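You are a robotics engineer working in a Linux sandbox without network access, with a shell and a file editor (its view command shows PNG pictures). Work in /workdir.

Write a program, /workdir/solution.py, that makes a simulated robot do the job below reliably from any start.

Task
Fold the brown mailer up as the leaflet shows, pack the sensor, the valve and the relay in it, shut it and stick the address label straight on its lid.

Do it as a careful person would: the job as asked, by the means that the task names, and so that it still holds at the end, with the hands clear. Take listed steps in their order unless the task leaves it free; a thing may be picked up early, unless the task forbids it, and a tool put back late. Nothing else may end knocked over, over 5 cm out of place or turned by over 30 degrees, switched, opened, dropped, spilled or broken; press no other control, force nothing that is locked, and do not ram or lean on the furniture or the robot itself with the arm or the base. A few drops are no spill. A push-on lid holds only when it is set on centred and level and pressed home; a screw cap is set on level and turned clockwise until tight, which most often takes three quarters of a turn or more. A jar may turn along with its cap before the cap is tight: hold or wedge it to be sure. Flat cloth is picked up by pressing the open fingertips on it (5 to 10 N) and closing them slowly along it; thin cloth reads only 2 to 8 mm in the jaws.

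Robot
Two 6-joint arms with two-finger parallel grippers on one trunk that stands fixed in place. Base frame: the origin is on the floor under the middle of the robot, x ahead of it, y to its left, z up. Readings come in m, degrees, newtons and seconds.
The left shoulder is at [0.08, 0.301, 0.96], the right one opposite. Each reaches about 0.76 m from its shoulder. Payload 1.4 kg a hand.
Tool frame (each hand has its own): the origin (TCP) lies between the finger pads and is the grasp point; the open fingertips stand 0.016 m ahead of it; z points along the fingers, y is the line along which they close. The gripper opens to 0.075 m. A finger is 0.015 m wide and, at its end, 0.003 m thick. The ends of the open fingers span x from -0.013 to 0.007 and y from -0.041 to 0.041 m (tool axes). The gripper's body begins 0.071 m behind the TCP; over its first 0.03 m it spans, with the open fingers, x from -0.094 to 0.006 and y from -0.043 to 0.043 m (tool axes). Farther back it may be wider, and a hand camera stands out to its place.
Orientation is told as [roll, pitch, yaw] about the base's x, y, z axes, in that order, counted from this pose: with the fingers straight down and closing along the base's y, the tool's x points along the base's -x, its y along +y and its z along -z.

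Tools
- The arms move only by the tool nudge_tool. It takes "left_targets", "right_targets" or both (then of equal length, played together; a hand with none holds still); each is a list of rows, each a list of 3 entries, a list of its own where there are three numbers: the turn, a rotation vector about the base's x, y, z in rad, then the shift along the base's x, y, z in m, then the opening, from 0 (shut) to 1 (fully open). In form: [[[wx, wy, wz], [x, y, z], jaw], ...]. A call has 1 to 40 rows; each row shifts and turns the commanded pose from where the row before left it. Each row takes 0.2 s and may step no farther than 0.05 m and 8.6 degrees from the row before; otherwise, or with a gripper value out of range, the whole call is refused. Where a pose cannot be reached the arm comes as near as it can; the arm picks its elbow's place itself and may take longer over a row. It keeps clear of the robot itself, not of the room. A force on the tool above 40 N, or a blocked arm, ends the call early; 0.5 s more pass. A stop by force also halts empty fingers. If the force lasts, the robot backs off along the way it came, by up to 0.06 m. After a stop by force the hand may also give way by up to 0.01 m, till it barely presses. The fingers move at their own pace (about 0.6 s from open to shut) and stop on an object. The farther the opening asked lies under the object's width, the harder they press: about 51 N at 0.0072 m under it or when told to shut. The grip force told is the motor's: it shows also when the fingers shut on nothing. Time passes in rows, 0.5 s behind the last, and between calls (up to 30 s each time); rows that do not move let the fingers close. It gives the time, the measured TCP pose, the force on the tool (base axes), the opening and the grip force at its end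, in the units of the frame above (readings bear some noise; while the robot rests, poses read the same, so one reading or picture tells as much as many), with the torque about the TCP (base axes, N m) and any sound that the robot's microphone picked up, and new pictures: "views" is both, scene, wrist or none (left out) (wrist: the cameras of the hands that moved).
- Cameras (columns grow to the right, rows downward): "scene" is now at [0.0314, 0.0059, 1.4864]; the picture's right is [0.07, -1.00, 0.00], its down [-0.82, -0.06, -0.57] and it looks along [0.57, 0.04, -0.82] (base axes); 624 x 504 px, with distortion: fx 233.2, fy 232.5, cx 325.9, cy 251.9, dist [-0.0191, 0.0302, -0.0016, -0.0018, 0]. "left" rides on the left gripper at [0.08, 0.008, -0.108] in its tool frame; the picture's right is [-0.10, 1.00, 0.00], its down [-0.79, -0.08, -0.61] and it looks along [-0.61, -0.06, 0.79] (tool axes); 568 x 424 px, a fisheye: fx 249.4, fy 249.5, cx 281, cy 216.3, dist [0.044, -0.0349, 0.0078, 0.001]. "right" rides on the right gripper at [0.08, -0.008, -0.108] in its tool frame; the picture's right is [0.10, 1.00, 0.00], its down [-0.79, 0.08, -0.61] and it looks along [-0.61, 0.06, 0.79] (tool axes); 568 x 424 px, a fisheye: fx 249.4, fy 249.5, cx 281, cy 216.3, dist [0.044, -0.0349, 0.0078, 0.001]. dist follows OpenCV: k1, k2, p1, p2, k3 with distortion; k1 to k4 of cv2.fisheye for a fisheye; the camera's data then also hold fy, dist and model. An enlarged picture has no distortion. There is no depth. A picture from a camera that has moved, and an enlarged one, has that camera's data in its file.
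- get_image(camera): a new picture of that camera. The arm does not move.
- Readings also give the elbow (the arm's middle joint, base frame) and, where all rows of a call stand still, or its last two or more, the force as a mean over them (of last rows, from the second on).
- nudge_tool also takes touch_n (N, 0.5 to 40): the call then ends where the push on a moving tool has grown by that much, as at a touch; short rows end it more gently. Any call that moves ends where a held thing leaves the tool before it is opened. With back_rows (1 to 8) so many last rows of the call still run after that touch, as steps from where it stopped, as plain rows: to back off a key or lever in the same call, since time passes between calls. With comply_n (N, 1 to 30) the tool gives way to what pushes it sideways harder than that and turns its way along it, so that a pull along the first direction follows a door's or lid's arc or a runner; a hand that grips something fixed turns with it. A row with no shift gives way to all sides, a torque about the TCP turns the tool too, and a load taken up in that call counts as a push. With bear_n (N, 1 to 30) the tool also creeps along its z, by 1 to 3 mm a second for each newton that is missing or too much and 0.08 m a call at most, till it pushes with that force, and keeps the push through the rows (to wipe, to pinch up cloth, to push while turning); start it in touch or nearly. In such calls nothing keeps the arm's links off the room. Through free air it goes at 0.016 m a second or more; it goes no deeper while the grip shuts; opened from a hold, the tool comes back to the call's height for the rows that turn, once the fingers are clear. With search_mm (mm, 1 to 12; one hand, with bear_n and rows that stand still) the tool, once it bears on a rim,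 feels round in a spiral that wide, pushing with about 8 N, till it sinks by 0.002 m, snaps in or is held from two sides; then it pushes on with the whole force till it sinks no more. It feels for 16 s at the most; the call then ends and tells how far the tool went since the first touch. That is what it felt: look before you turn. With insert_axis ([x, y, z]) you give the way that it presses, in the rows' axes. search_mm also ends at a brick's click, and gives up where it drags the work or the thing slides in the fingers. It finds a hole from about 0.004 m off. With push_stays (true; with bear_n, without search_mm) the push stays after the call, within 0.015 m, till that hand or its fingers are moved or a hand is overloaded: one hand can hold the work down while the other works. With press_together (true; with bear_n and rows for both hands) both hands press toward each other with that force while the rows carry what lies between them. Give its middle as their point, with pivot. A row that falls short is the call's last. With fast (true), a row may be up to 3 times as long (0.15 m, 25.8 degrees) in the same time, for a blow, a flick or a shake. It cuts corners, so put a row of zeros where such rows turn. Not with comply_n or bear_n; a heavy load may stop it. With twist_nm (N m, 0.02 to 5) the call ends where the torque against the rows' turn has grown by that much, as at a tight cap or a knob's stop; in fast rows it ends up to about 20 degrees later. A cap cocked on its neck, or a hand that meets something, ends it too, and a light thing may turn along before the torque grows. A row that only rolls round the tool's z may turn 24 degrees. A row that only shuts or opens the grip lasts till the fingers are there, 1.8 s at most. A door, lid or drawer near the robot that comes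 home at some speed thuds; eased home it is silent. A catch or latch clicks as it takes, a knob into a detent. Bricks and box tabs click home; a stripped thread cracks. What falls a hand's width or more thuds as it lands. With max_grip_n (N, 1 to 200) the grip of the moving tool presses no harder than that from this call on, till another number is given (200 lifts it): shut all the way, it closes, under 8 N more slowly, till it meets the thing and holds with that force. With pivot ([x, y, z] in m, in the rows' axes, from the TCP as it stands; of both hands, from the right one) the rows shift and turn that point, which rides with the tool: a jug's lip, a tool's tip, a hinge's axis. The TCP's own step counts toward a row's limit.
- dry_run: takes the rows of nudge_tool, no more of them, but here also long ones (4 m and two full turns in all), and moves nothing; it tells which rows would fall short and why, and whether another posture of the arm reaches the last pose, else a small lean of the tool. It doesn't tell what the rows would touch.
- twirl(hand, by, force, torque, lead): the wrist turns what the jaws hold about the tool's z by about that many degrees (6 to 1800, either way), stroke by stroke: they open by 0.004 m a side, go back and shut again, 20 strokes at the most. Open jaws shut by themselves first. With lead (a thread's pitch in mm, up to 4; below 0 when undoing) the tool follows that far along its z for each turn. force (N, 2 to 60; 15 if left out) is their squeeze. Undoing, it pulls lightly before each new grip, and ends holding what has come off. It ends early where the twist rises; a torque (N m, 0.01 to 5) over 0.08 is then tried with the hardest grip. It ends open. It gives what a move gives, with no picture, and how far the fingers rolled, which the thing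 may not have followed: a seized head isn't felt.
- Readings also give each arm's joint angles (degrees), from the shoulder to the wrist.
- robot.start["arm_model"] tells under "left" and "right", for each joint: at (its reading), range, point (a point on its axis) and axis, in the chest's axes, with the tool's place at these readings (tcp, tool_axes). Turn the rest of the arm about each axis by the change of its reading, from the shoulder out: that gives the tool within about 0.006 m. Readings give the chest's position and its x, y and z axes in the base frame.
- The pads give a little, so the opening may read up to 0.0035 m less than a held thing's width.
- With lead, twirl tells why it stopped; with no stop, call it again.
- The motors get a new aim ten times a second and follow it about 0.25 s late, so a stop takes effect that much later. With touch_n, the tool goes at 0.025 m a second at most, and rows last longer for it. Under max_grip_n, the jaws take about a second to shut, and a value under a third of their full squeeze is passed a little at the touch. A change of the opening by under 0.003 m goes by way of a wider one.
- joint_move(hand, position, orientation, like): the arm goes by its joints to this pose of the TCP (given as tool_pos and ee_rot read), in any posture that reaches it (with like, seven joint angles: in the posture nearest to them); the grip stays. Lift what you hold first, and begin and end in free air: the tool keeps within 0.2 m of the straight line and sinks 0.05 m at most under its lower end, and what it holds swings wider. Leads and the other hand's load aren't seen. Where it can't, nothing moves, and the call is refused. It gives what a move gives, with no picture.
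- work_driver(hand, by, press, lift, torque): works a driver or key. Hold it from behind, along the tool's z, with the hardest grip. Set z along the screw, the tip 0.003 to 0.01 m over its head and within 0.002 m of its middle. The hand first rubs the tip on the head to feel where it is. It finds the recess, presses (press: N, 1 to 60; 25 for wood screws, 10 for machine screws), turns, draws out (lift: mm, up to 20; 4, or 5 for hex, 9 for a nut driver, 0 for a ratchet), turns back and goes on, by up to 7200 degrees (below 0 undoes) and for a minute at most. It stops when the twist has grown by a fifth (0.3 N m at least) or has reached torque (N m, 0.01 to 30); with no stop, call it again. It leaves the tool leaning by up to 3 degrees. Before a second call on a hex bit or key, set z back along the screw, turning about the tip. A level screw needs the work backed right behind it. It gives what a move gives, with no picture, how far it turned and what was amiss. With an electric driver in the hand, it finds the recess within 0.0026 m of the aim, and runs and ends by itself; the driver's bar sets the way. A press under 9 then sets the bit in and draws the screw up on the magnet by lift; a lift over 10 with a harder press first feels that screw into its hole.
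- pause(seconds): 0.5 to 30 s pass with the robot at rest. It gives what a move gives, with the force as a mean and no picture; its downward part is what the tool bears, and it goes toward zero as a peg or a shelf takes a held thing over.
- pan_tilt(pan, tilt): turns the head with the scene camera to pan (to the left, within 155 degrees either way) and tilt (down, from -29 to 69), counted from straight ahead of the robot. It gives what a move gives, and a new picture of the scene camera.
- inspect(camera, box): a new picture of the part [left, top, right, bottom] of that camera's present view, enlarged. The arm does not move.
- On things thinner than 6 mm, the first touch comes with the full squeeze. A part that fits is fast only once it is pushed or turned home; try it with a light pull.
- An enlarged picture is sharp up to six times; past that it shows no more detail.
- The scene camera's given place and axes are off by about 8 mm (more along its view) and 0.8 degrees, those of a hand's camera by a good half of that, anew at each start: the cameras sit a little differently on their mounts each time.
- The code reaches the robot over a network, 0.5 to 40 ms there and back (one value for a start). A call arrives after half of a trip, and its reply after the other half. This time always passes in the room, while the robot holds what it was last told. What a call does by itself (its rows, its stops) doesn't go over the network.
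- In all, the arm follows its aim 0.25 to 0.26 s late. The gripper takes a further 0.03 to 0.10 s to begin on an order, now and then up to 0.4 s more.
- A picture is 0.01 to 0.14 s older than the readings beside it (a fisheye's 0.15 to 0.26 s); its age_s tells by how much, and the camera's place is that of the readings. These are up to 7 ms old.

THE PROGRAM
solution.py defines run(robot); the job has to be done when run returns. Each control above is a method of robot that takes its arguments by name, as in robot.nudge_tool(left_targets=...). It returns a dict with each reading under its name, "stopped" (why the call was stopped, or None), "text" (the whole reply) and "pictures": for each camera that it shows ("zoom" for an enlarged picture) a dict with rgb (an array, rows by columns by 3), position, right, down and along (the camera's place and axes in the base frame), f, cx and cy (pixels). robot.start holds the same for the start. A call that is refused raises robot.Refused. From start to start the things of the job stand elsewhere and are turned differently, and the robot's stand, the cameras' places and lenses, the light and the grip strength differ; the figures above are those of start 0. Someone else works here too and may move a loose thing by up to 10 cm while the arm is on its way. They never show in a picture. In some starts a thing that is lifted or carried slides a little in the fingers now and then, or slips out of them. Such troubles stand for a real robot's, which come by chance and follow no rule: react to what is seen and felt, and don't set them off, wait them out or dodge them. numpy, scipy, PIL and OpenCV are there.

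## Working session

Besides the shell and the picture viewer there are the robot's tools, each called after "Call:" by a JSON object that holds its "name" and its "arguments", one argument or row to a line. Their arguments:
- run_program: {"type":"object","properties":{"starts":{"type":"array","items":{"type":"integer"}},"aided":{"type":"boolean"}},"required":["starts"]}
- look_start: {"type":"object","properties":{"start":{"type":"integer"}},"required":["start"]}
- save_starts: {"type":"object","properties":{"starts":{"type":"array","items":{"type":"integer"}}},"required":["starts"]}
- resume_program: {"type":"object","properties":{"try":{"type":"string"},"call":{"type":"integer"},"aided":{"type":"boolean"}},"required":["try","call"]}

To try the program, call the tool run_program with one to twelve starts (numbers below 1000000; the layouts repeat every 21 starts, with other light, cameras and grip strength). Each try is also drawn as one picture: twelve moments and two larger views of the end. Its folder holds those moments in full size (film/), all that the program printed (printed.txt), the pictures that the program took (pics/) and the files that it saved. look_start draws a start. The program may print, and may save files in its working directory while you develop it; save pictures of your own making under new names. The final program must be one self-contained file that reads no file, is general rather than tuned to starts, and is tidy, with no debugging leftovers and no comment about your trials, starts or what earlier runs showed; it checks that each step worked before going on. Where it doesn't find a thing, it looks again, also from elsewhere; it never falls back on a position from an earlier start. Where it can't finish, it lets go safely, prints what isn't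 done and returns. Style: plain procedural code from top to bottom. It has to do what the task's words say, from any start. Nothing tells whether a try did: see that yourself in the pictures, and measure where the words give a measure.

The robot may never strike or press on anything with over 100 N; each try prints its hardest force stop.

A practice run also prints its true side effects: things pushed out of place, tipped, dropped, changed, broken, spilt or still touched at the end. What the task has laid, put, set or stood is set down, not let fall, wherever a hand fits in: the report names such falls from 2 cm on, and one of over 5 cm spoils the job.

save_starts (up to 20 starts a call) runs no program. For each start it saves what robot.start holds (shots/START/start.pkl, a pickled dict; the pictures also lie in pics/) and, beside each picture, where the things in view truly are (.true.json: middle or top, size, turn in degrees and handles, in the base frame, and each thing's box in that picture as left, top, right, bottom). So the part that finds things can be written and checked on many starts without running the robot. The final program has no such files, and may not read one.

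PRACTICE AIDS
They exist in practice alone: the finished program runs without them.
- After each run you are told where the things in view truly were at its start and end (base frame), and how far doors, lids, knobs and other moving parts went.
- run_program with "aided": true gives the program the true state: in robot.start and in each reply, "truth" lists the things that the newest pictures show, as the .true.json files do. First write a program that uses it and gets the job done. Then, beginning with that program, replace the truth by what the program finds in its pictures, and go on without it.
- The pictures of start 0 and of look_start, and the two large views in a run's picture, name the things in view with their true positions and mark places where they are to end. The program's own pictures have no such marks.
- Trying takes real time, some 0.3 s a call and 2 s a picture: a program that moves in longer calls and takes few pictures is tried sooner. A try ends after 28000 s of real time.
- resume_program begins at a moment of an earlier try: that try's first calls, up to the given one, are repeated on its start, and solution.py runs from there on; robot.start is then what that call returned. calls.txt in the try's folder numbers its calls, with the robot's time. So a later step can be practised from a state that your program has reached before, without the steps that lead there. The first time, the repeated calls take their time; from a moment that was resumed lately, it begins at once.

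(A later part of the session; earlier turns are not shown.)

View /workdir/scratch/m.png

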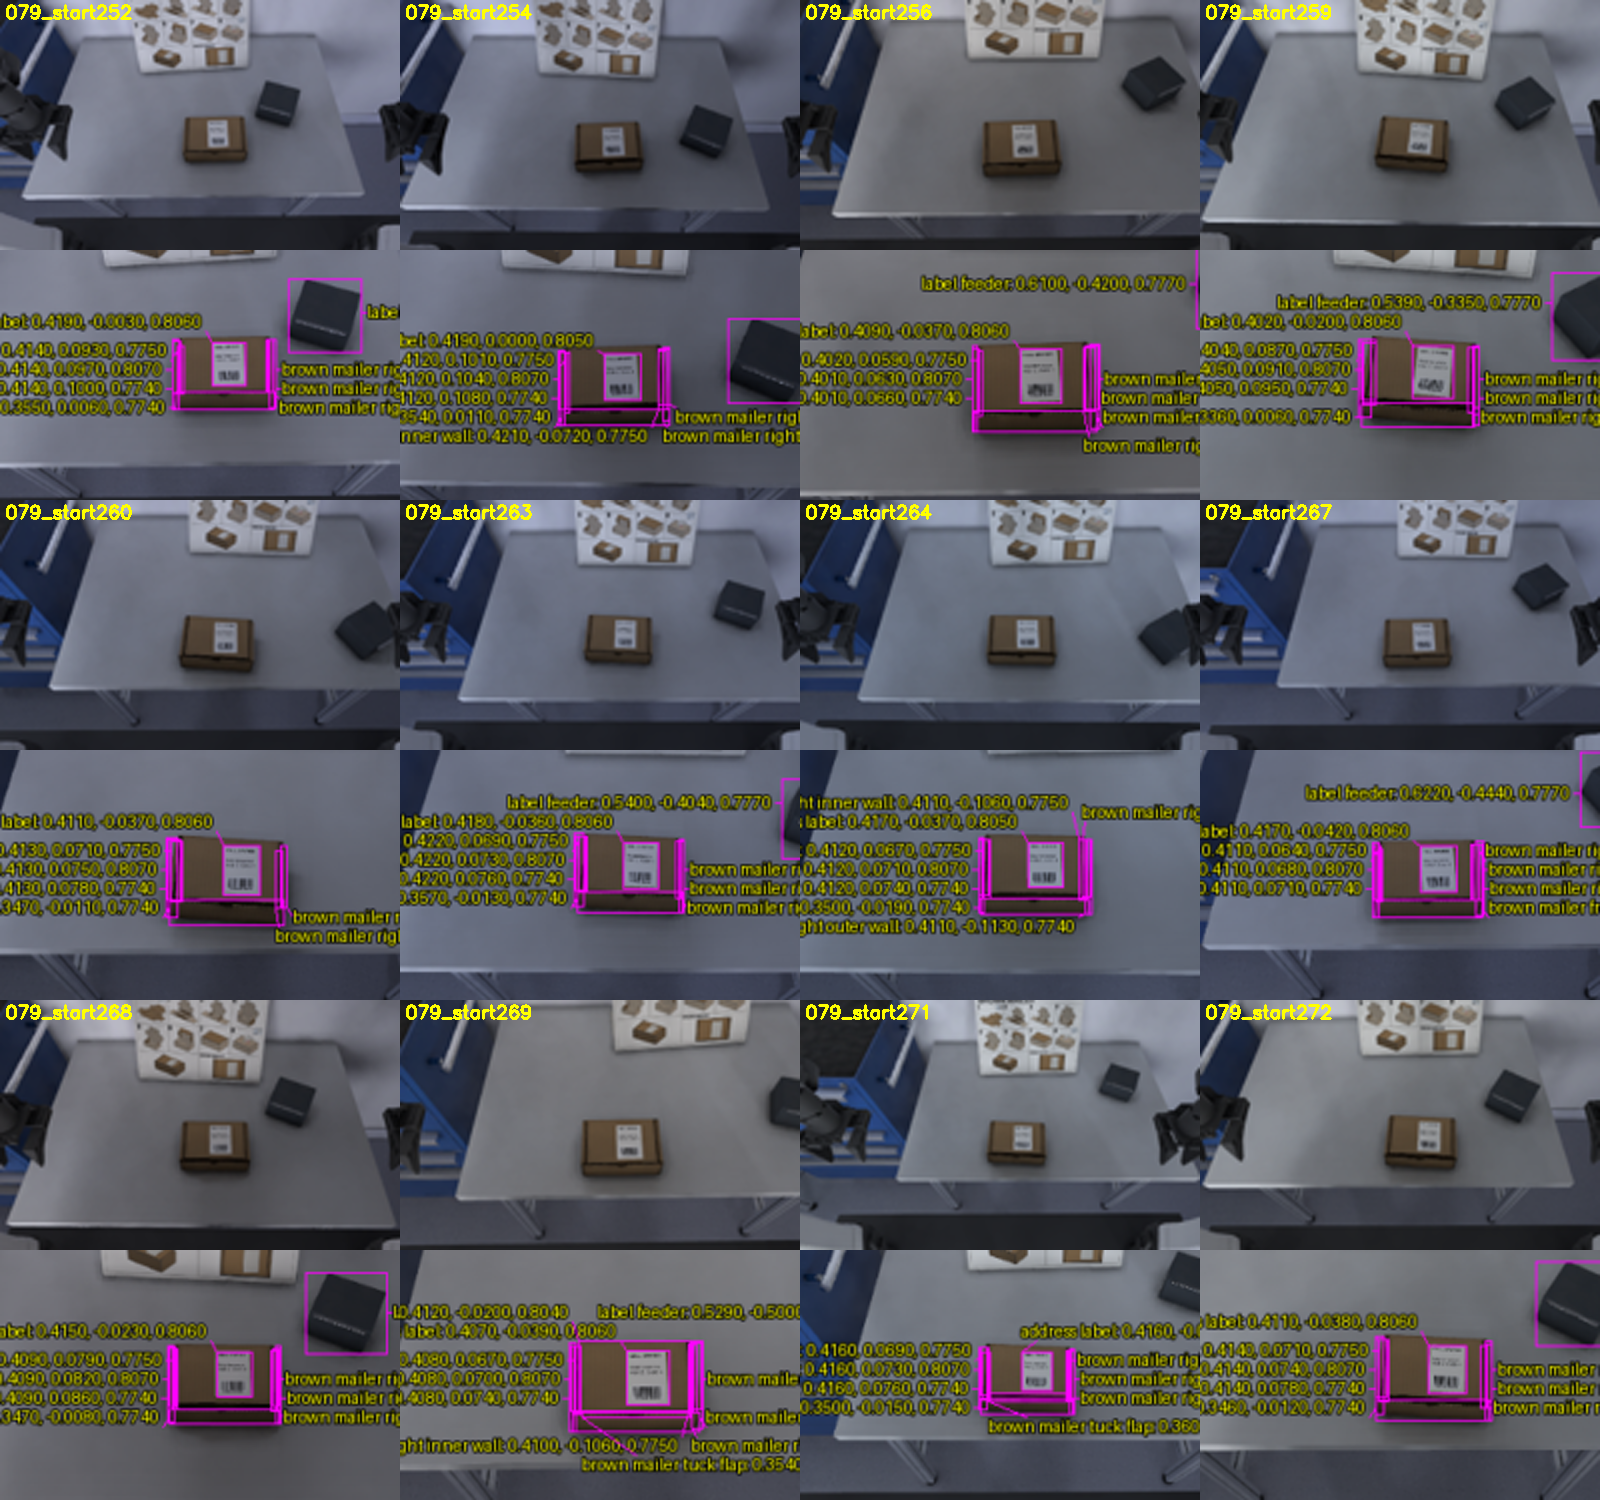

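Call:
{"name": "run_program", "arguments": {
  "starts": [274,276,278,279,282,283,286,287,291,288,273,289]
}}

```text
start 274: the program ran to its end; ended at 871 s after 448 calls; force stops 0; side effects: none; picture: runs/080_start274/film.png
truly, at the start (base frame, m): brown mailer middle [0.411, 0.009, 0.741], turned -79.0 degrees; sensor middle [0.532, 0.277, 0.748], turned 169.0 degrees; brown mailer inside top [0.415, 0.01, 0.743], turned -79.0 degrees; valve middle [0.412, 0.402, 0.749], turned -170.0 degrees; relay middle [0.496, 0.401, 0.75], turned -95.0 degrees; address label middle [0.513, -0.358, 0.815], turned -112.0 degrees; label feeder middle [0.548, -0.372, 0.777], turned -112.0 degrees; brown mailer right inner wall middle [0.447, -0.185, 0.741], turned to 0.0 degrees (shut 90.0, open 0.0); brown mailer right front ear middle [0.343, -0.122, 0.741], turned to -0.0 degrees (shut 90.0, open 0.0); brown mailer right wall top middle [0.44, -0.15, 0.741], turned to 0.0 degrees (shut 90.0, open 0.0); brown mailer right outer wall middle [0.434, -0.115, 0.741], turned to -0.0 degrees (shut 90.0, open 0.0); brown mailer left inner wall middle [0.375, 0.203, 0.741], turned to 0.0 degrees (shut 90.0, open 0.0); brown mailer right back ear middle [0.521, -0.089, 0.741], turned to 0.0 degrees (shut 90.0, open 0.0)
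truly, at the end (base frame, m): brown mailer middle [0.399, -0.009, 0.741], turned -96.0 degrees; address label middle [0.4, -0.029, 0.806], turned -95.0 degrees; label feeder middle [0.548, -0.372, 0.777], turned -112.0 degrees; brown mailer right wall top middle [0.39, -0.099, 0.807], turned to 86.9 degrees (shut 90.0, open 0.0); brown mailer right front ear middle [0.355, -0.095, 0.775], turned to 89.5 degrees (shut 90.0, open 0.0); brown mailer right outer wall middle [0.39, -0.102, 0.774], turned to 89.5 degrees (shut 90.0, open 0.0); brown mailer right inner wall middle [0.391, -0.095, 0.775], turned to 92.5 degrees (shut 90.0, open 0.0); brown mailer right lid wing middle [0.397, -0.091, 0.78], turned to 90.6 degrees (shut 90.0, open 0.0); brown mailer right back ear middle [0.425, -0.102, 0.774], turned to 89.5 degrees (shut 90.0, open 0.0); brown mailer left front ear middle [0.373, 0.084, 0.775], turned to 89.5 degrees (shut 90.0, open 0.0); brown mailer left wall top middle [0.409, 0.081, 0.807], turned to 87.9 degrees (shut 90.0, open 0.0); brown mailer left outer wall middle [0.409, 0.084, 0.774], turned to 89.5 degrees (shut 90.0, open 0.0); brown mailer left inner wall middle [0.408, 0.077, 0.775], turned to 91.5 degrees (shut 90.0, open 0.0); brown mailer left lid wing middle [0.413, 0.072, 0.78], turned to 90.1 degrees (shut 90.0, open 0.0); brown mailer left back ear middle [0.443, 0.077, 0.774], turned to 89.5 degrees (shut 90.0, open 0.0); brown mailer lid middle [0.405, -0.009, 0.804], turned to 95.5 degrees (shut 90.0, open 0.0)
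truly, parts that move: brown mailer right inner wall turns from 90 (shut) to 0 (open) degrees: 0 at the start, 0 to 115 on the way, 92.5 at the end; brown mailer right front ear turns from 90 (shut) to 0 (open) degrees: -0 at the start, -78.8 to 172 on the way, 89.5 at the end; brown mailer right wall top turns from 90 (shut) to 0 (open) degrees: 0 at the start, 0 to 90.7 on the way, 86.9 at the end; brown mailer right outer wall turns from 90 (shut) to 0 (open) degrees: -0 at the start, -0 to 90.4 on the way, 89.5 at the end; brown mailer left inner wall turns from 90 (shut) to 0 (open) degrees: 0 at the start, 0 to 114.9 on the way, 91.5 at the end; brown mailer right back ear turns from 90 (shut) to 0 (open) degrees: 0 at the start, 0 to 172 on the way, 89.5 at the end; brown mailer left outer wall turns from 90 (shut) to 0 (open) degrees: -0 at the start, -0 to 90.4 on the way, 89.5 at the end; brown mailer front wall turns from 90 (shut) to 0 (open) degrees: 0 at the start, 0 to 161.7 on the way, 84.3 at the end
The label lies 2 mm and 0.7 degrees off its place.
The mailer is folded, packed, shut and labelled.

start 276: the program ran to its end; ended at 1039 s after 533 calls; force stops 0; side effects: none; picture: runs/080_start276/film.png
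truly, at the start (base frame, m): brown mailer middle [0.54, -0.035, 0.742], turned 41.0 degrees; sensor middle [0.515, 0.316, 0.748], turned 94.0 degrees; brown mailer inside top [0.537, -0.032, 0.743], turned 41.0 degrees; valve middle [0.604, 0.206, 0.749], turned 36.0 degrees; relay middle [0.438, 0.277, 0.75], turned 106.0 degrees; address label middle [0.356, -0.446, 0.815], turned -78.0 degrees; brown mailer left back ear middle [0.393, -0.042, 0.742], turned to -0.0 degrees (shut 90.0, open 0.0); brown mailer left inner wall middle [0.39, -0.163, 0.742], turned to 0.0 degrees (shut 90.0, open 0.0); brown mailer left lid wing middle [0.341, 0.034, 0.742], turned to 0.1 degrees (shut 90.0, open 0.0); brown mailer left wall top middle [0.417, -0.14, 0.741], turned to 0.0 degrees (shut 90.0, open 0.0); brown mailer left outer wall middle [0.444, -0.117, 0.742], turned to -0.0 degrees (shut 90.0, open 0.0); brown mailer lid middle [0.422, 0.103, 0.742], turned to 0.0 degrees (shut 90.0, open 0.0); brown mailer back wall middle [0.48, 0.034, 0.742], turned to -0.0 degrees (shut 90.0, open 0.0); brown mailer left front ear middle [0.51, -0.179, 0.742], turned to -0.0 degrees (shut 90.0, open 0.0); brown mailer tuck flap middle [0.366, 0.168, 0.742], turned to 0.0 degrees (shut 90.0, open 0.0); label feeder middle [0.393, -0.438, 0.777], turned -78.0 degrees
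truly, at the end (base frame, m): brown mailer middle [0.41, -0.02, 0.741], turned -94.0 degrees; address label middle [0.411, -0.042, 0.805], turned -93.0 degrees; label feeder middle [0.392, -0.438, 0.777], turned -78.0 degrees; brown mailer right wall top middle [0.405, -0.111, 0.807], turned to 88.0 degrees (shut 90.0, open 0.0); brown mailer right front ear middle [0.37, -0.108, 0.774], turned to 89.5 degrees (shut 90.0, open 0.0); brown mailer right outer wall middle [0.404, -0.114, 0.774], turned to 89.5 degrees (shut 90.0, open 0.0); brown mailer right inner wall middle [0.405, -0.107, 0.775], turned to 91.3 degrees (shut 90.0, open 0.0); brown mailer right lid wing middle [0.414, -0.102, 0.78], turned to 91.2 degrees (shut 90.0, open 0.0); brown mailer right back ear middle [0.44, -0.113, 0.775], turned to 89.5 degrees (shut 90.0, open 0.0); brown mailer left wall top middle [0.416, 0.07, 0.807], turned to 87.6 degrees (shut 90.0, open 0.0); brown mailer left front ear middle [0.381, 0.072, 0.774], turned to 89.5 degrees (shut 90.0, open 0.0); brown mailer left outer wall middle [0.416, 0.073, 0.774], turned to 89.5 degrees (shut 90.0, open 0.0); brown mailer left inner wall middle [0.416, 0.066, 0.775], turned to 91.7 degrees (shut 90.0, open 0.0); brown mailer left lid wing middle [0.424, 0.061, 0.78], turned to 89.2 degrees (shut 90.0, open 0.0); brown mailer left back ear middle [0.452, 0.067, 0.775], turned to 89.5 degrees (shut 90.0, open 0.0); brown mailer front wall middle [0.349, -0.017, 0.774], turned to 86.0 degrees (shut 90.0, open 0.0)
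truly, parts that move: brown mailer left back ear turns from 90 (shut) to 0 (open) degrees: -0 at the start, -0 to 172 on the way, 89.5 at the end; brown mailer left inner wall turns from 90 (shut) to 0 (open) degrees: 0 at the start, 0 to 103.6 on the way, 91.7 at the end; brown mailer left lid wing turns from 90 (shut) to 0 (open) degrees: 0.1 at the start, 0.1 to 172 on the way, 89.2 at the end; brown mailer left wall top turns from 90 (shut) to 0 (open) degrees: 0 at the start, 0 to 99.1 on the way, 87.6 at the end; brown mailer left outer wall turns from 90 (shut) to 0 (open) degrees: -0 at the start, -0 to 90.4 on the way, 89.5 at the end; brown mailer lid turns from 90 (shut) to 0 (open) degrees: 0 at the start, -21 to 98.1 on the way, 98 at the end; brown mailer back wall turns from 90 (shut) to 0 (open) degrees: -0 at the start, -0.5 to 91.2 on the way, 84.2 at the end; brown mailer left front ear turns from 90 (shut) to 0 (open) degrees: -0 at the start, -78.8 to 172 on the way, 89.5 at the end
The label lies 5 mm and 0.4 degrees off its place.
The mailer is folded, packed, shut and labelled.

start 278: the program ran to its end; ended at 930 s after 489 calls; force stops 0; side effects: none; picture: runs/080_start278/film.png
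truly, at the start (base frame, m): brown mailer middle [0.375, -0.156, 0.741], turned -58.0 degrees; sensor middle [0.358, 0.171, 0.748], turned 119.0 degrees; brown mailer inside top [0.378, -0.154, 0.743], turned -58.0 degrees; valve middle [0.507, 0.277, 0.749], turned -22.0 degrees; relay middle [0.504, 0.167, 0.75], turned 134.0 degrees; address label middle [0.546, -0.409, 0.815], turned -54.0 degrees; brown mailer front wall middle [0.297, -0.204, 0.741], turned to 0.0 degrees (shut 90.0, open 0.0); brown mailer left front ear middle [0.237, -0.105, 0.741], turned to -0.0 degrees (shut 90.0, open 0.0); brown mailer left outer wall middle [0.308, -0.049, 0.741], turned to -0.0 degrees (shut 90.0, open 0.0); brown mailer right front ear middle [0.36, -0.302, 0.741], turned to -0.0 degrees (shut 90.0, open 0.0); brown mailer left wall top middle [0.289, -0.019, 0.741], turned to 0.0 degrees (shut 90.0, open 0.0); brown mailer right outer wall middle [0.441, -0.263, 0.741], turned to -0.0 degrees (shut 90.0, open 0.0); brown mailer back wall middle [0.452, -0.107, 0.741], turned to -0.0 degrees (shut 90.0, open 0.0); brown mailer left inner wall middle [0.27, 0.011, 0.741], turned to 0.0 degrees (shut 90.0, open 0.0); brown mailer left back ear middle [0.39, -0.01, 0.741], turned to 0.0 degrees (shut 90.0, open 0.0); brown mailer right wall top middle [0.46, -0.293, 0.741], turned to 0.0 degrees (shut 90.0, open 0.0)
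truly, at the end (base frame, m): brown mailer middle [0.404, -0.017, 0.741], turned -90.0 degrees; address label middle [0.404, -0.037, 0.806], turned -88.0 degrees; brown mailer right wall top middle [0.403, -0.107, 0.807], turned to 87.1 degrees (shut 90.0, open 0.0); label feeder middle [0.576, -0.387, 0.777], turned -54.0 degrees; brown mailer right front ear middle [0.37, -0.106, 0.773], turned to 89.5 degrees (shut 90.0, open 0.0); brown mailer right outer wall middle [0.403, -0.11, 0.774], turned to 89.6 degrees (shut 90.0, open 0.0); brown mailer right inner wall middle [0.403, -0.103, 0.775], turned to 92.3 degrees (shut 90.0, open 0.0); brown mailer right lid wing middle [0.409, -0.098, 0.78], turned to 91.8 degrees (shut 90.0, open 0.0); brown mailer right back ear middle [0.438, -0.107, 0.774], turned to 89.5 degrees (shut 90.0, open 0.0); brown mailer left wall top middle [0.404, 0.074, 0.807], turned to 87.2 degrees (shut 90.0, open 0.0); brown mailer left front ear middle [0.371, 0.074, 0.773], turned to 89.5 degrees (shut 90.0, open 0.0); brown mailer left outer wall middle [0.404, 0.077, 0.774], turned to 89.6 degrees (shut 90.0, open 0.0); brown mailer left inner wall middle [0.404, 0.07, 0.775], turned to 92.2 degrees (shut 90.0, open 0.0); brown mailer left lid wing middle [0.41, 0.065, 0.78], turned to 91.7 degrees (shut 90.0, open 0.0); brown mailer left back ear middle [0.439, 0.073, 0.774], turned to 89.6 degrees (shut 90.0, open 0.0); brown mailer front wall middle [0.344, -0.016, 0.774], turned to 89.5 degrees (shut 90.0, open 0.0)
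truly, parts that move: brown mailer front wall turns from 90 (shut) to 0 (open) degrees: 0 at the start, 0 to 161.7 on the way, 89.5 at the end; brown mailer left front ear turns from 90 (shut) to 0 (open) degrees: -0 at the start, -78.8 to 172 on the way, 89.5 at the end; brown mailer left outer wall turns from 90 (shut) to 0 (open) degrees: -0 at the start, -0 to 90.4 on the way, 89.6 at the end; brown mailer right front ear turns from 90 (shut) to 0 (open) degrees: -0 at the start, -78.8 to 172 on the way, 89.5 at the end; brown mailer left wall top turns from 90 (shut) to 0 (open) degrees: 0 at the start, 0 to 98.4 on the way, 87.2 at the end; brown mailer right outer wall turns from 90 (shut) to 0 (open) degrees: -0 at the start, -0 to 90.4 on the way, 89.6 at the end; brown mailer back wall turns from 90 (shut) to 0 (open) degrees: -0 at the start, -0.1 to 91.2 on the way, 86.5 at the end; brown mailer left inner wall turns from 90 (shut) to 0 (open) degrees: 0 at the start, 0 to 113.3 on the way, 92.2 at the end
The label lies 4 mm and 1.7 degrees off its place.
The mailer is folded, packed, shut and labelled.

start 279: the program ran to its end; ended at 1232 s after 644 calls; force stops 0; side effects: none; picture: runs/080_start279/film.png
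truly, at the start (base frame, m): brown mailer middle [0.448, -0.119, 0.741], turned 51.0 degrees; sensor middle [0.36, 0.202, 0.748], turned 98.0 degrees; brown mailer inside top [0.445, -0.116, 0.743], turned 51.0 degrees; valve middle [0.519, 0.158, 0.749], turned 111.0 degrees; relay middle [0.578, 0.236, 0.75], turned -174.0 degrees; address label middle [0.571, -0.378, 0.815], turned -83.0 degrees; brown mailer left back ear middle [0.305, -0.152, 0.741], turned to 0.0 degrees (shut 90.0, open 0.0); brown mailer left outer wall middle [0.368, -0.216, 0.741], turned to -0.0 degrees (shut 90.0, open 0.0); brown mailer left wall top middle [0.345, -0.244, 0.741], turned to 0.0 degrees (shut 90.0, open 0.0); brown mailer left lid wing middle [0.24, -0.086, 0.741], turned to 0.0 degrees (shut 90.0, open 0.0); brown mailer left inner wall middle [0.323, -0.271, 0.741], turned to 0.0 degrees (shut 90.0, open 0.0); brown mailer back wall middle [0.377, -0.061, 0.741], turned to -0.0 degrees (shut 90.0, open 0.0); brown mailer lid middle [0.307, -0.004, 0.741], turned to -0.0 degrees (shut 90.0, open 0.0); brown mailer left front ear middle [0.444, -0.266, 0.741], turned to -0.0 degrees (shut 90.0, open 0.0); brown mailer front wall middle [0.519, -0.177, 0.741], turned to 0.0 degrees (shut 90.0, open 0.0); brown mailer tuck flap middle [0.241, 0.051, 0.741], turned to -0.0 degrees (shut 90.0, open 0.0)
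truly, at the end (base frame, m): brown mailer middle [0.454, -0.015, 0.741], turned -83.0 degrees; address label middle [0.454, -0.051, 0.805], turned -86.0 degrees; brown mailer right front ear middle [0.432, -0.108, 0.773], turned to 89.5 degrees (shut 90.0, open 0.0); brown mailer right wall top middle [0.465, -0.104, 0.807], turned to 85.9 degrees (shut 90.0, open 0.0); label feeder middle [0.608, -0.373, 0.777], turned -83.0 degrees; brown mailer right outer wall middle [0.466, -0.107, 0.774], turned to 89.6 degrees (shut 90.0, open 0.0); brown mailer right inner wall middle [0.465, -0.1, 0.775], turned to 93.5 degrees (shut 90.0, open 0.0); brown mailer right lid wing middle [0.473, -0.095, 0.78], turned to 90.1 degrees (shut 90.0, open 0.0); brown mailer right back ear middle [0.501, -0.1, 0.775], turned to 89.5 degrees (shut 90.0, open 0.0); brown mailer left wall top middle [0.443, 0.075, 0.807], turned to 87.6 degrees (shut 90.0, open 0.0); brown mailer left front ear middle [0.41, 0.071, 0.773], turned to 89.5 degrees (shut 90.0, open 0.0); brown mailer left outer wall middle [0.443, 0.078, 0.774], turned to 89.6 degrees (shut 90.0, open 0.0); brown mailer left inner wall middle [0.444, 0.071, 0.775], turned to 91.7 degrees (shut 90.0, open 0.0); brown mailer front wall middle [0.395, -0.022, 0.774], turned to 88.8 degrees (shut 90.0, open 0.0); brown mailer tuck flap middle [0.402, -0.021, 0.773], turned to 80.8 degrees (shut 90.0, open 0.0); brown mailer left lid wing middle [0.452, 0.068, 0.78], turned to 89.2 degrees (shut 90.0, open 0.0)
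truly, parts that move: brown mailer left back ear turns from 90 (shut) to 0 (open) degrees: 0 at the start, 0 to 172 on the way, 89.7 at the end; brown mailer left outer wall turns from 90 (shut) to 0 (open) degrees: -0 at the start, -0 to 90.4 on the way, 89.6 at the end; brown mailer left wall top turns from 90 (shut) to 0 (open) degrees: 0 at the start, 0 to 99.2 on the way, 87.6 at the end; brown mailer left lid wing turns from 90 (shut) to 0 (open) degrees: 0 at the start, 0 to 172 on the way, 89.2 at the end; brown mailer left inner wall turns from 90 (shut) to 0 (open) degrees: 0 at the start, 0 to 113.2 on the way, 91.7 at the end; brown mailer back wall turns from 90 (shut) to 0 (open) degrees: -0 at the start, -0.9 to 91.2 on the way, 84.2 at the end; brown mailer lid turns from 90 (shut) to 0 (open) degrees: -0 at the start, -25.2 to 98.2 on the way, 98 at the end; brown mailer left front ear turns from 90 (shut) to 0 (open) degrees: -0 at the start, -78.8 to 172 on the way, 89.5 at the end
Trouble: the label is not to be seen on the lid
Trouble: the label has stayed on the feeder
Trouble: the label has stayed on the feeder
Trouble: the label is not to be seen on the lid
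Not done: the label

start 282: the program ran to its end; ended at 968 s after 519 calls; force stops 0; side effects: none; picture: runs/080_start282/film.png
truly, at the start (base frame, m): brown mailer middle [0.371, -0.023, 0.741], turned -95.0 degrees; sensor middle [0.407, 0.294, 0.748], turned -88.0 degrees; brown mailer inside top [0.375, -0.024, 0.743], turned -95.0 degrees; valve middle [0.479, 0.212, 0.749], turned -100.0 degrees; relay middle [0.33, 0.267, 0.75], turned 9.0 degrees; address label middle [0.569, -0.414, 0.815], turned -105.0 degrees; brown mailer left front ear middle [0.292, 0.1, 0.741], turned to -0.0 degrees (shut 90.0, open 0.0); brown mailer front wall middle [0.28, -0.015, 0.741], turned to 0.0 degrees (shut 90.0, open 0.0); brown mailer right front ear middle [0.271, -0.131, 0.741], turned to -0.0 degrees (shut 90.0, open 0.0); brown mailer left wall top middle [0.386, 0.138, 0.741], turned to 0.0 degrees (shut 90.0, open 0.0); brown mailer left outer wall middle [0.383, 0.102, 0.741], turned to -0.0 degrees (shut 90.0, open 0.0); brown mailer left inner wall middle [0.389, 0.173, 0.741], turned to 0.0 degrees (shut 90.0, open 0.0); brown mailer right outer wall middle [0.36, -0.149, 0.741], turned to -0.0 degrees (shut 90.0, open 0.0); brown mailer right wall top middle [0.357, -0.185, 0.741], turned to 0.0 degrees (shut 90.0, open 0.0); brown mailer left back ear middle [0.472, 0.084, 0.741], turned to 0.0 degrees (shut 90.0, open 0.0); brown mailer right inner wall middle [0.353, -0.22, 0.741], turned to 0.0 degrees (shut 90.0, open 0.0)
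truly, at the end (base frame, m): brown mailer middle [0.412, -0.011, 0.741], turned -93.0 degrees; address label middle [0.414, -0.03, 0.805], turned -92.0 degrees; brown mailer right wall top middle [0.408, -0.102, 0.807], turned to 88.8 degrees (shut 90.0, open 0.0); brown mailer right front ear middle [0.374, -0.1, 0.774], turned to 89.5 degrees (shut 90.0, open 0.0); brown mailer right outer wall middle [0.407, -0.105, 0.774], turned to 89.5 degrees (shut 90.0, open 0.0); brown mailer right inner wall middle [0.408, -0.098, 0.775], turned to 90.6 degrees (shut 90.0, open 0.0); brown mailer right lid wing middle [0.416, -0.093, 0.78], turned to 90.7 degrees (shut 90.0, open 0.0); brown mailer right back ear middle [0.443, -0.103, 0.775], turned to 89.5 degrees (shut 90.0, open 0.0); label feeder middle [0.605, -0.423, 0.777], turned -105.0 degrees; brown mailer left wall top middle [0.416, 0.079, 0.807], turned to 88.8 degrees (shut 90.0, open 0.0); brown mailer left front ear middle [0.382, 0.08, 0.774], turned to 89.5 degrees (shut 90.0, open 0.0); brown mailer left outer wall middle [0.416, 0.082, 0.774], turned to 89.5 degrees (shut 90.0, open 0.0); brown mailer left inner wall middle [0.416, 0.075, 0.775], turned to 90.6 degrees (shut 90.0, open 0.0); brown mailer left lid wing middle [0.424, 0.07, 0.78], turned to 89.2 degrees (shut 90.0, open 0.0); brown mailer left back ear middle [0.452, 0.077, 0.775], turned to 89.5 degrees (shut 90.0, open 0.0); brown mailer front wall middle [0.352, -0.009, 0.774], turned to 88.0 degrees (shut 90.0, open 0.0)
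truly, parts that move: brown mailer left front ear turns from 90 (shut) to 0 (open) degrees: -0 at the start, -78.8 to 172 on the way, 89.5 at the end; brown mailer front wall turns from 90 (shut) to 0 (open) degrees: 0 at the start, 0 to 161.7 on the way, 88 at the end; brown mailer right front ear turns from 90 (shut) to 0 (open) degrees: -0 at the start, -78.8 to 172 on the way, 89.5 at the end; brown mailer left wall top turns from 90 (shut) to 0 (open) degrees: 0 at the start, 0 to 99.2 on the way, 88.8 at the end; brown mailer left outer wall turns from 90 (shut) to 0 (open) degrees: -0 at the start, -0 to 90.4 on the way, 89.5 at the end; brown mailer left inner wall turns from 90 (shut) to 0 (open) degrees: 0 at the start, 0 to 110.8 on the way, 90.6 at the end; brown mailer right outer wall turns from 90 (shut) to 0 (open) degrees: -0 at the start, -0 to 90.4 on the way, 89.5 at the end; brown mailer right wall top turns from 90 (shut) to 0 (open) degrees: 0 at the start, 0 to 91.3 on the way, 88.8 at the end
Trouble: the ear has slipped out of the fingers
The label lies 2 mm and 0.6 degrees off its place.
The mailer is folded, packed, shut and labelled.

start 283: the program ran to its end; ended at 1000 s after 522 calls; force stops 0; side effects: none; picture: runs/080_start283/film.png
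truly, at the start (base frame, m): brown mailer middle [0.495, 0.05, 0.741], turned 144.0 degrees; sensor middle [0.477, 0.463, 0.748], turned -39.0 degrees; brown mailer inside top [0.493, 0.046, 0.743], turned 144.0 degrees; valve middle [0.413, 0.331, 0.749], turned 20.0 degrees; relay middle [0.593, 0.321, 0.75], turned 124.0 degrees; address label middle [0.558, -0.38, 0.815], turned -82.0 degrees; brown mailer right lid wing middle [0.302, -0.036, 0.741], turned to -0.0 degrees (shut 90.0, open 0.0); brown mailer right inner wall middle [0.335, 0.165, 0.741], turned to -0.0 degrees (shut 90.0, open 0.0); brown mailer right wall top middle [0.364, 0.144, 0.741], turned to -0.0 degrees (shut 90.0, open 0.0); brown mailer right front ear middle [0.454, 0.191, 0.741], turned to -0.0 degrees (shut 90.0, open 0.0); brown mailer right outer wall middle [0.393, 0.123, 0.741], turned to -0.0 degrees (shut 90.0, open 0.0); brown mailer right back ear middle [0.348, 0.045, 0.741], turned to -0.0 degrees (shut 90.0, open 0.0); brown mailer lid middle [0.389, -0.098, 0.741], turned to -0.0 degrees (shut 90.0, open 0.0); brown mailer tuck flap middle [0.338, -0.167, 0.741], turned to -0.0 degrees (shut 90.0, open 0.0); brown mailer back wall middle [0.441, -0.025, 0.741], turned to -0.0 degrees (shut 90.0, open 0.0); brown mailer front wall middle [0.549, 0.123, 0.741], turned to 0.0 degrees (shut 90.0, open 0.0)
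truly, at the end (base frame, m): brown mailer middle [0.41, 0.012, 0.741], turned -90.0 degrees; address label middle [0.412, -0.014, 0.806], turned -90.0 degrees; brown mailer left wall top middle [0.411, 0.102, 0.806], turned to 94.9 degrees (shut 90.0, open 0.0); brown mailer left front ear middle [0.377, 0.102, 0.774], turned to 89.5 degrees (shut 90.0, open 0.0); brown mailer left outer wall middle [0.411, 0.105, 0.774], turned to 89.6 degrees (shut 90.0, open 0.0); brown mailer right wall top middle [0.409, -0.079, 0.807], turned to 88.4 degrees (shut 90.0, open 0.0); brown mailer left inner wall middle [0.411, 0.099, 0.774], turned to 85.3 degrees (shut 90.0, open 0.0); label feeder middle [0.595, -0.375, 0.777], turned -82.0 degrees; brown mailer right front ear middle [0.375, -0.078, 0.774], turned to 89.5 degrees (shut 90.0, open 0.0); brown mailer left lid wing middle [0.416, 0.093, 0.78], turned to 90.9 degrees (shut 90.0, open 0.0); brown mailer right outer wall middle [0.409, -0.082, 0.774], turned to 89.6 degrees (shut 90.0, open 0.0); brown mailer left back ear middle [0.445, 0.102, 0.774], turned to 89.5 degrees (shut 90.0, open 0.0); brown mailer right inner wall middle [0.409, -0.075, 0.775], turned to 91.0 degrees (shut 90.0, open 0.0); brown mailer right lid wing middle [0.414, -0.07, 0.78], turned to 91.9 degrees (shut 90.0, open 0.0); brown mailer right back ear middle [0.443, -0.079, 0.774], turned to 89.5 degrees (shut 90.0, open 0.0); brown mailer front wall middle [0.35, 0.012, 0.774], turned to 87.6 degrees (shut 90.0, open 0.0)
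truly, parts that move: brown mailer right lid wing turns from 90 (shut) to 0 (open) degrees: -0 at the start, -0 to 172 on the way, 91.9 at the end; brown mailer right inner wall turns from 90 (shut) to 0 (open) degrees: -0 at the start, -0 to 113.1 on the way, 91 at the end; brown mailer right wall top turns from 90 (shut) to 0 (open) degrees: -0 at the start, -0.1 to 98.7 on the way, 88.4 at the end; brown mailer right front ear turns from 90 (shut) to 0 (open) degrees: -0 at the start, -77.2 to 172 on the way, 89.5 at the end; brown mailer right outer wall turns from 90 (shut) to 0 (open) degrees: -0 at the start, -0 to 90.5 on the way, 89.6 at the end; brown mailer right back ear turns from 90 (shut) to 0 (open) degrees: -0 at the start, -0 to 172 on the way, 89.5 at the end; brown mailer lid turns from 90 (shut) to 0 (open) degrees: -0 at the start, -24.1 to 94.7 on the way, 94.7 at the end; brown mailer tuck flap turns from 90 (shut) to 0 (open) degrees: -0 at the start, -0 to 116.4 on the way, 84.5 at the end
The label lies 8 mm and 0.1 degrees off its place.
The mailer is folded, packed, shut and labelled.

start 286: the program ran to its end; ended at 965 s after 511 calls; force stops 1, the hardest at 40 N; side effects: none; picture: runs/080_start286/film.png
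truly, at the start (base frame, m): brown mailer middle [0.437, -0.119, 0.741], turned -72.0 degrees; sensor middle [0.412, 0.259, 0.748], turned -90.0 degrees; brown mailer inside top [0.441, -0.118, 0.743], turned -72.0 degrees; valve middle [0.555, 0.149, 0.749], turned 92.0 degrees; relay middle [0.506, 0.235, 0.75], turned -4.0 degrees; address label middle [0.588, -0.373, 0.815], turned -112.0 degrees; brown mailer front wall middle [0.351, -0.146, 0.741], turned to 0.0 degrees (shut 90.0, open 0.0); brown mailer right front ear middle [0.387, -0.257, 0.741], turned to -0.0 degrees (shut 90.0, open 0.0); brown mailer left front ear middle [0.316, -0.035, 0.741], turned to -0.0 degrees (shut 90.0, open 0.0); brown mailer right outer wall middle [0.476, -0.239, 0.741], turned to -0.0 degrees (shut 90.0, open 0.0); brown mailer right wall top middle [0.487, -0.273, 0.741], turned to 0.0 degrees (shut 90.0, open 0.0); brown mailer left outer wall middle [0.399, 0.001, 0.741], turned to -0.0 degrees (shut 90.0, open 0.0); brown mailer back wall middle [0.525, -0.091, 0.741], turned to -0.0 degrees (shut 90.0, open 0.0); brown mailer right inner wall middle [0.497, -0.307, 0.741], turned to 0.0 degrees (shut 90.0, open 0.0); brown mailer left wall top middle [0.388, 0.035, 0.741], turned to 0.0 degrees (shut 90.0, open 0.0); brown mailer right back ear middle [0.559, -0.202, 0.741], turned to 0.0 degrees (shut 90.0, open 0.0)
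truly, at the end (base frame, m): brown mailer middle [0.409, -0.027, 0.741], turned -92.0 degrees; address label middle [0.411, -0.041, 0.806], turned -91.0 degrees; brown mailer right wall top middle [0.406, -0.117, 0.807], turned to 87.3 degrees (shut 90.0, open 0.0); brown mailer right front ear middle [0.372, -0.116, 0.773], turned to 89.5 degrees (shut 90.0, open 0.0); brown mailer right outer wall middle [0.406, -0.12, 0.774], turned to 89.6 degrees (shut 90.0, open 0.0); brown mailer right inner wall middle [0.406, -0.113, 0.775], turned to 92.0 degrees (shut 90.0, open 0.0); brown mailer right lid wing middle [0.413, -0.108, 0.78], turned to 91.7 degrees (shut 90.0, open 0.0); brown mailer right back ear middle [0.441, -0.118, 0.775], turned to 89.5 degrees (shut 90.0, open 0.0); brown mailer left wall top middle [0.412, 0.063, 0.807], turned to 87.1 degrees (shut 90.0, open 0.0); brown mailer left front ear middle [0.379, 0.064, 0.773], turned to 89.5 degrees (shut 90.0, open 0.0); brown mailer left outer wall middle [0.413, 0.067, 0.774], turned to 89.6 degrees (shut 90.0, open 0.0); label feeder middle [0.623, -0.387, 0.777], turned -112.0 degrees; brown mailer left inner wall middle [0.412, 0.059, 0.775], turned to 92.2 degrees (shut 90.0, open 0.0); brown mailer left lid wing middle [0.419, 0.055, 0.78], turned to 89.1 degrees (shut 90.0, open 0.0); brown mailer left back ear middle [0.448, 0.062, 0.775], turned to 89.5 degrees (shut 90.0, open 0.0); brown mailer front wall middle [0.349, -0.025, 0.774], turned to 88.2 degrees (shut 90.0, open 0.0)
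truly, parts that move: brown mailer front wall turns from 90 (shut) to 0 (open) degrees: 0 at the start, 0 to 161.6 on the way, 88.2 at the end; brown mailer right front ear turns from 90 (shut) to 0 (open) degrees: -0 at the start, -78.4 to 172 on the way, 89.5 at the end; brown mailer left front ear turns from 90 (shut) to 0 (open) degrees: -0 at the start, -78.4 to 172 on the way, 89.5 at the end; brown mailer right outer wall turns from 90 (shut) to 0 (open) degrees: -0 at the start, -0 to 90.4 on the way, 89.6 at the end; brown mailer right wall top turns from 90 (shut) to 0 (open) degrees: 0 at the start, 0 to 90.1 on the way, 87.3 at the end; brown mailer left outer wall turns from 90 (shut) to 0 (open) degrees: -0 at the start, -0 to 90.5 on the way, 89.6 at the end; brown mailer back wall turns from 90 (shut) to 0 (open) degrees: -0 at the start, -0.1 to 91.2 on the way, 85.4 at the end; brown mailer right inner wall turns from 90 (shut) to 0 (open) degrees: 0 at the start, 0 to 114.6 on the way, 92 at the end
The label lies 4 mm and 1.2 degrees off its place.
The mailer is folded, packed, shut and labelled.

start 287: the program ran to its end; ended at 1002 s after 520 calls; force stops 0; side effects: none; picture: runs/080_start287/film.png
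truly, at the start (base frame, m): brown mailer middle [0.447, -0.108, 0.741], turned 44.0 degrees; sensor middle [0.609, 0.274, 0.748], turned 51.0 degrees; brown mailer inside top [0.444, -0.105, 0.743], turned 44.0 degrees; valve middle [0.401, 0.317, 0.749], turned -56.0 degrees; relay middle [0.31, 0.216, 0.75], turned 101.0 degrees; address label middle [0.462, -0.415, 0.815], turned -70.0 degrees; brown mailer tuck flap middle [0.261, 0.085, 0.741], turned to -0.0 degrees (shut 90.0, open 0.0); brown mailer right lid wing middle [0.397, 0.097, 0.741], turned to 0.0 degrees (shut 90.0, open 0.0); brown mailer lid middle [0.321, 0.023, 0.741], turned to -0.0 degrees (shut 90.0, open 0.0); brown mailer right back ear middle [0.468, 0.038, 0.741], turned to 0.0 degrees (shut 90.0, open 0.0); brown mailer back wall middle [0.383, -0.042, 0.741], turned to -0.0 degrees (shut 90.0, open 0.0); brown mailer left lid wing middle [0.244, -0.05, 0.741], turned to 0.0 degrees (shut 90.0, open 0.0); label feeder middle [0.497, -0.402, 0.777], turned -70.0 degrees; brown mailer left back ear middle [0.3, -0.123, 0.741], turned to 0.0 degrees (shut 90.0, open 0.0); brown mailer left inner wall middle [0.304, -0.244, 0.741], turned to 0.0 degrees (shut 90.0, open 0.0); brown mailer right outer wall middle [0.537, -0.02, 0.741], turned to -0.0 degrees (shut 90.0, open 0.0)
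truly, at the end (base frame, m): brown mailer middle [0.405, -0.02, 0.741], turned -92.0 degrees; address label middle [0.404, -0.036, 0.806], turned -92.0 degrees; label feeder middle [0.497, -0.402, 0.777], turned -70.0 degrees; brown mailer right wall top middle [0.402, -0.11, 0.807], turned to 87.7 degrees (shut 90.0, open 0.0); brown mailer right front ear middle [0.368, -0.109, 0.773], turned to 89.5 degrees (shut 90.0, open 0.0); brown mailer right outer wall middle [0.402, -0.113, 0.774], turned to 89.6 degrees (shut 90.0, open 0.0); brown mailer right inner wall middle [0.402, -0.106, 0.775], turned to 91.6 degrees (shut 90.0, open 0.0); brown mailer right lid wing middle [0.405, -0.101, 0.78], turned to 91.6 degrees (shut 90.0, open 0.0); brown mailer left wall top middle [0.408, 0.07, 0.807], turned to 87.5 degrees (shut 90.0, open 0.0); brown mailer left front ear middle [0.374, 0.071, 0.773], turned to 89.5 degrees (shut 90.0, open 0.0); brown mailer left outer wall middle [0.408, 0.074, 0.774], turned to 89.6 degrees (shut 90.0, open 0.0); brown mailer left inner wall middle [0.408, 0.066, 0.775], turned to 91.9 degrees (shut 90.0, open 0.0); brown mailer left lid wing middle [0.41, 0.062, 0.78], turned to 89.2 degrees (shut 90.0, open 0.0); brown mailer front wall middle [0.345, -0.018, 0.774], turned to 88.2 degrees (shut 90.0, open 0.0); brown mailer tuck flap middle [0.349, -0.018, 0.773], turned to 86.2 degrees (shut 90.0, open 0.0); brown mailer lid middle [0.407, -0.02, 0.804], turned to 93.2 degrees (shut 90.0, open 0.0)
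truly, parts that move: brown mailer tuck flap turns from 90 (shut) to 0 (open) degrees: -0 at the start, -0 to 116.9 on the way, 86.2 at the end; brown mailer right lid wing turns from 90 (shut) to 0 (open) degrees: 0 at the start, 0 to 172 on the way, 91.6 at the end; brown mailer lid turns from 90 (shut) to 0 (open) degrees: -0 at the start, -21.6 to 93.2 on the way, 93.2 at the end; brown mailer right back ear turns from 90 (shut) to 0 (open) degrees: 0 at the start, 0 to 172 on the way, 89.5 at the end; brown mailer back wall turns from 90 (shut) to 0 (open) degrees: -0 at the start, -0.4 to 91.2 on the way, 89.1 at the end; brown mailer left lid wing turns from 90 (shut) to 0 (open) degrees: 0 at the start, 0 to 172 on the way, 89.2 at the end; brown mailer left back ear turns from 90 (shut) to 0 (open) degrees: 0 at the start, 0 to 172 on the way, 89.5 at the end; brown mailer left inner wall turns from 90 (shut) to 0 (open) degrees: 0 at the start, 0 to 110.5 on the way, 91.9 at the end
The label lies 2 mm and 0.1 degrees off its place.
The mailer is folded, packed, shut and labelled.

start 291: the program ran to its end; ended at 915 s after 488 calls; force stops 0; side effects: none; picture: runs/080_start291/film.png
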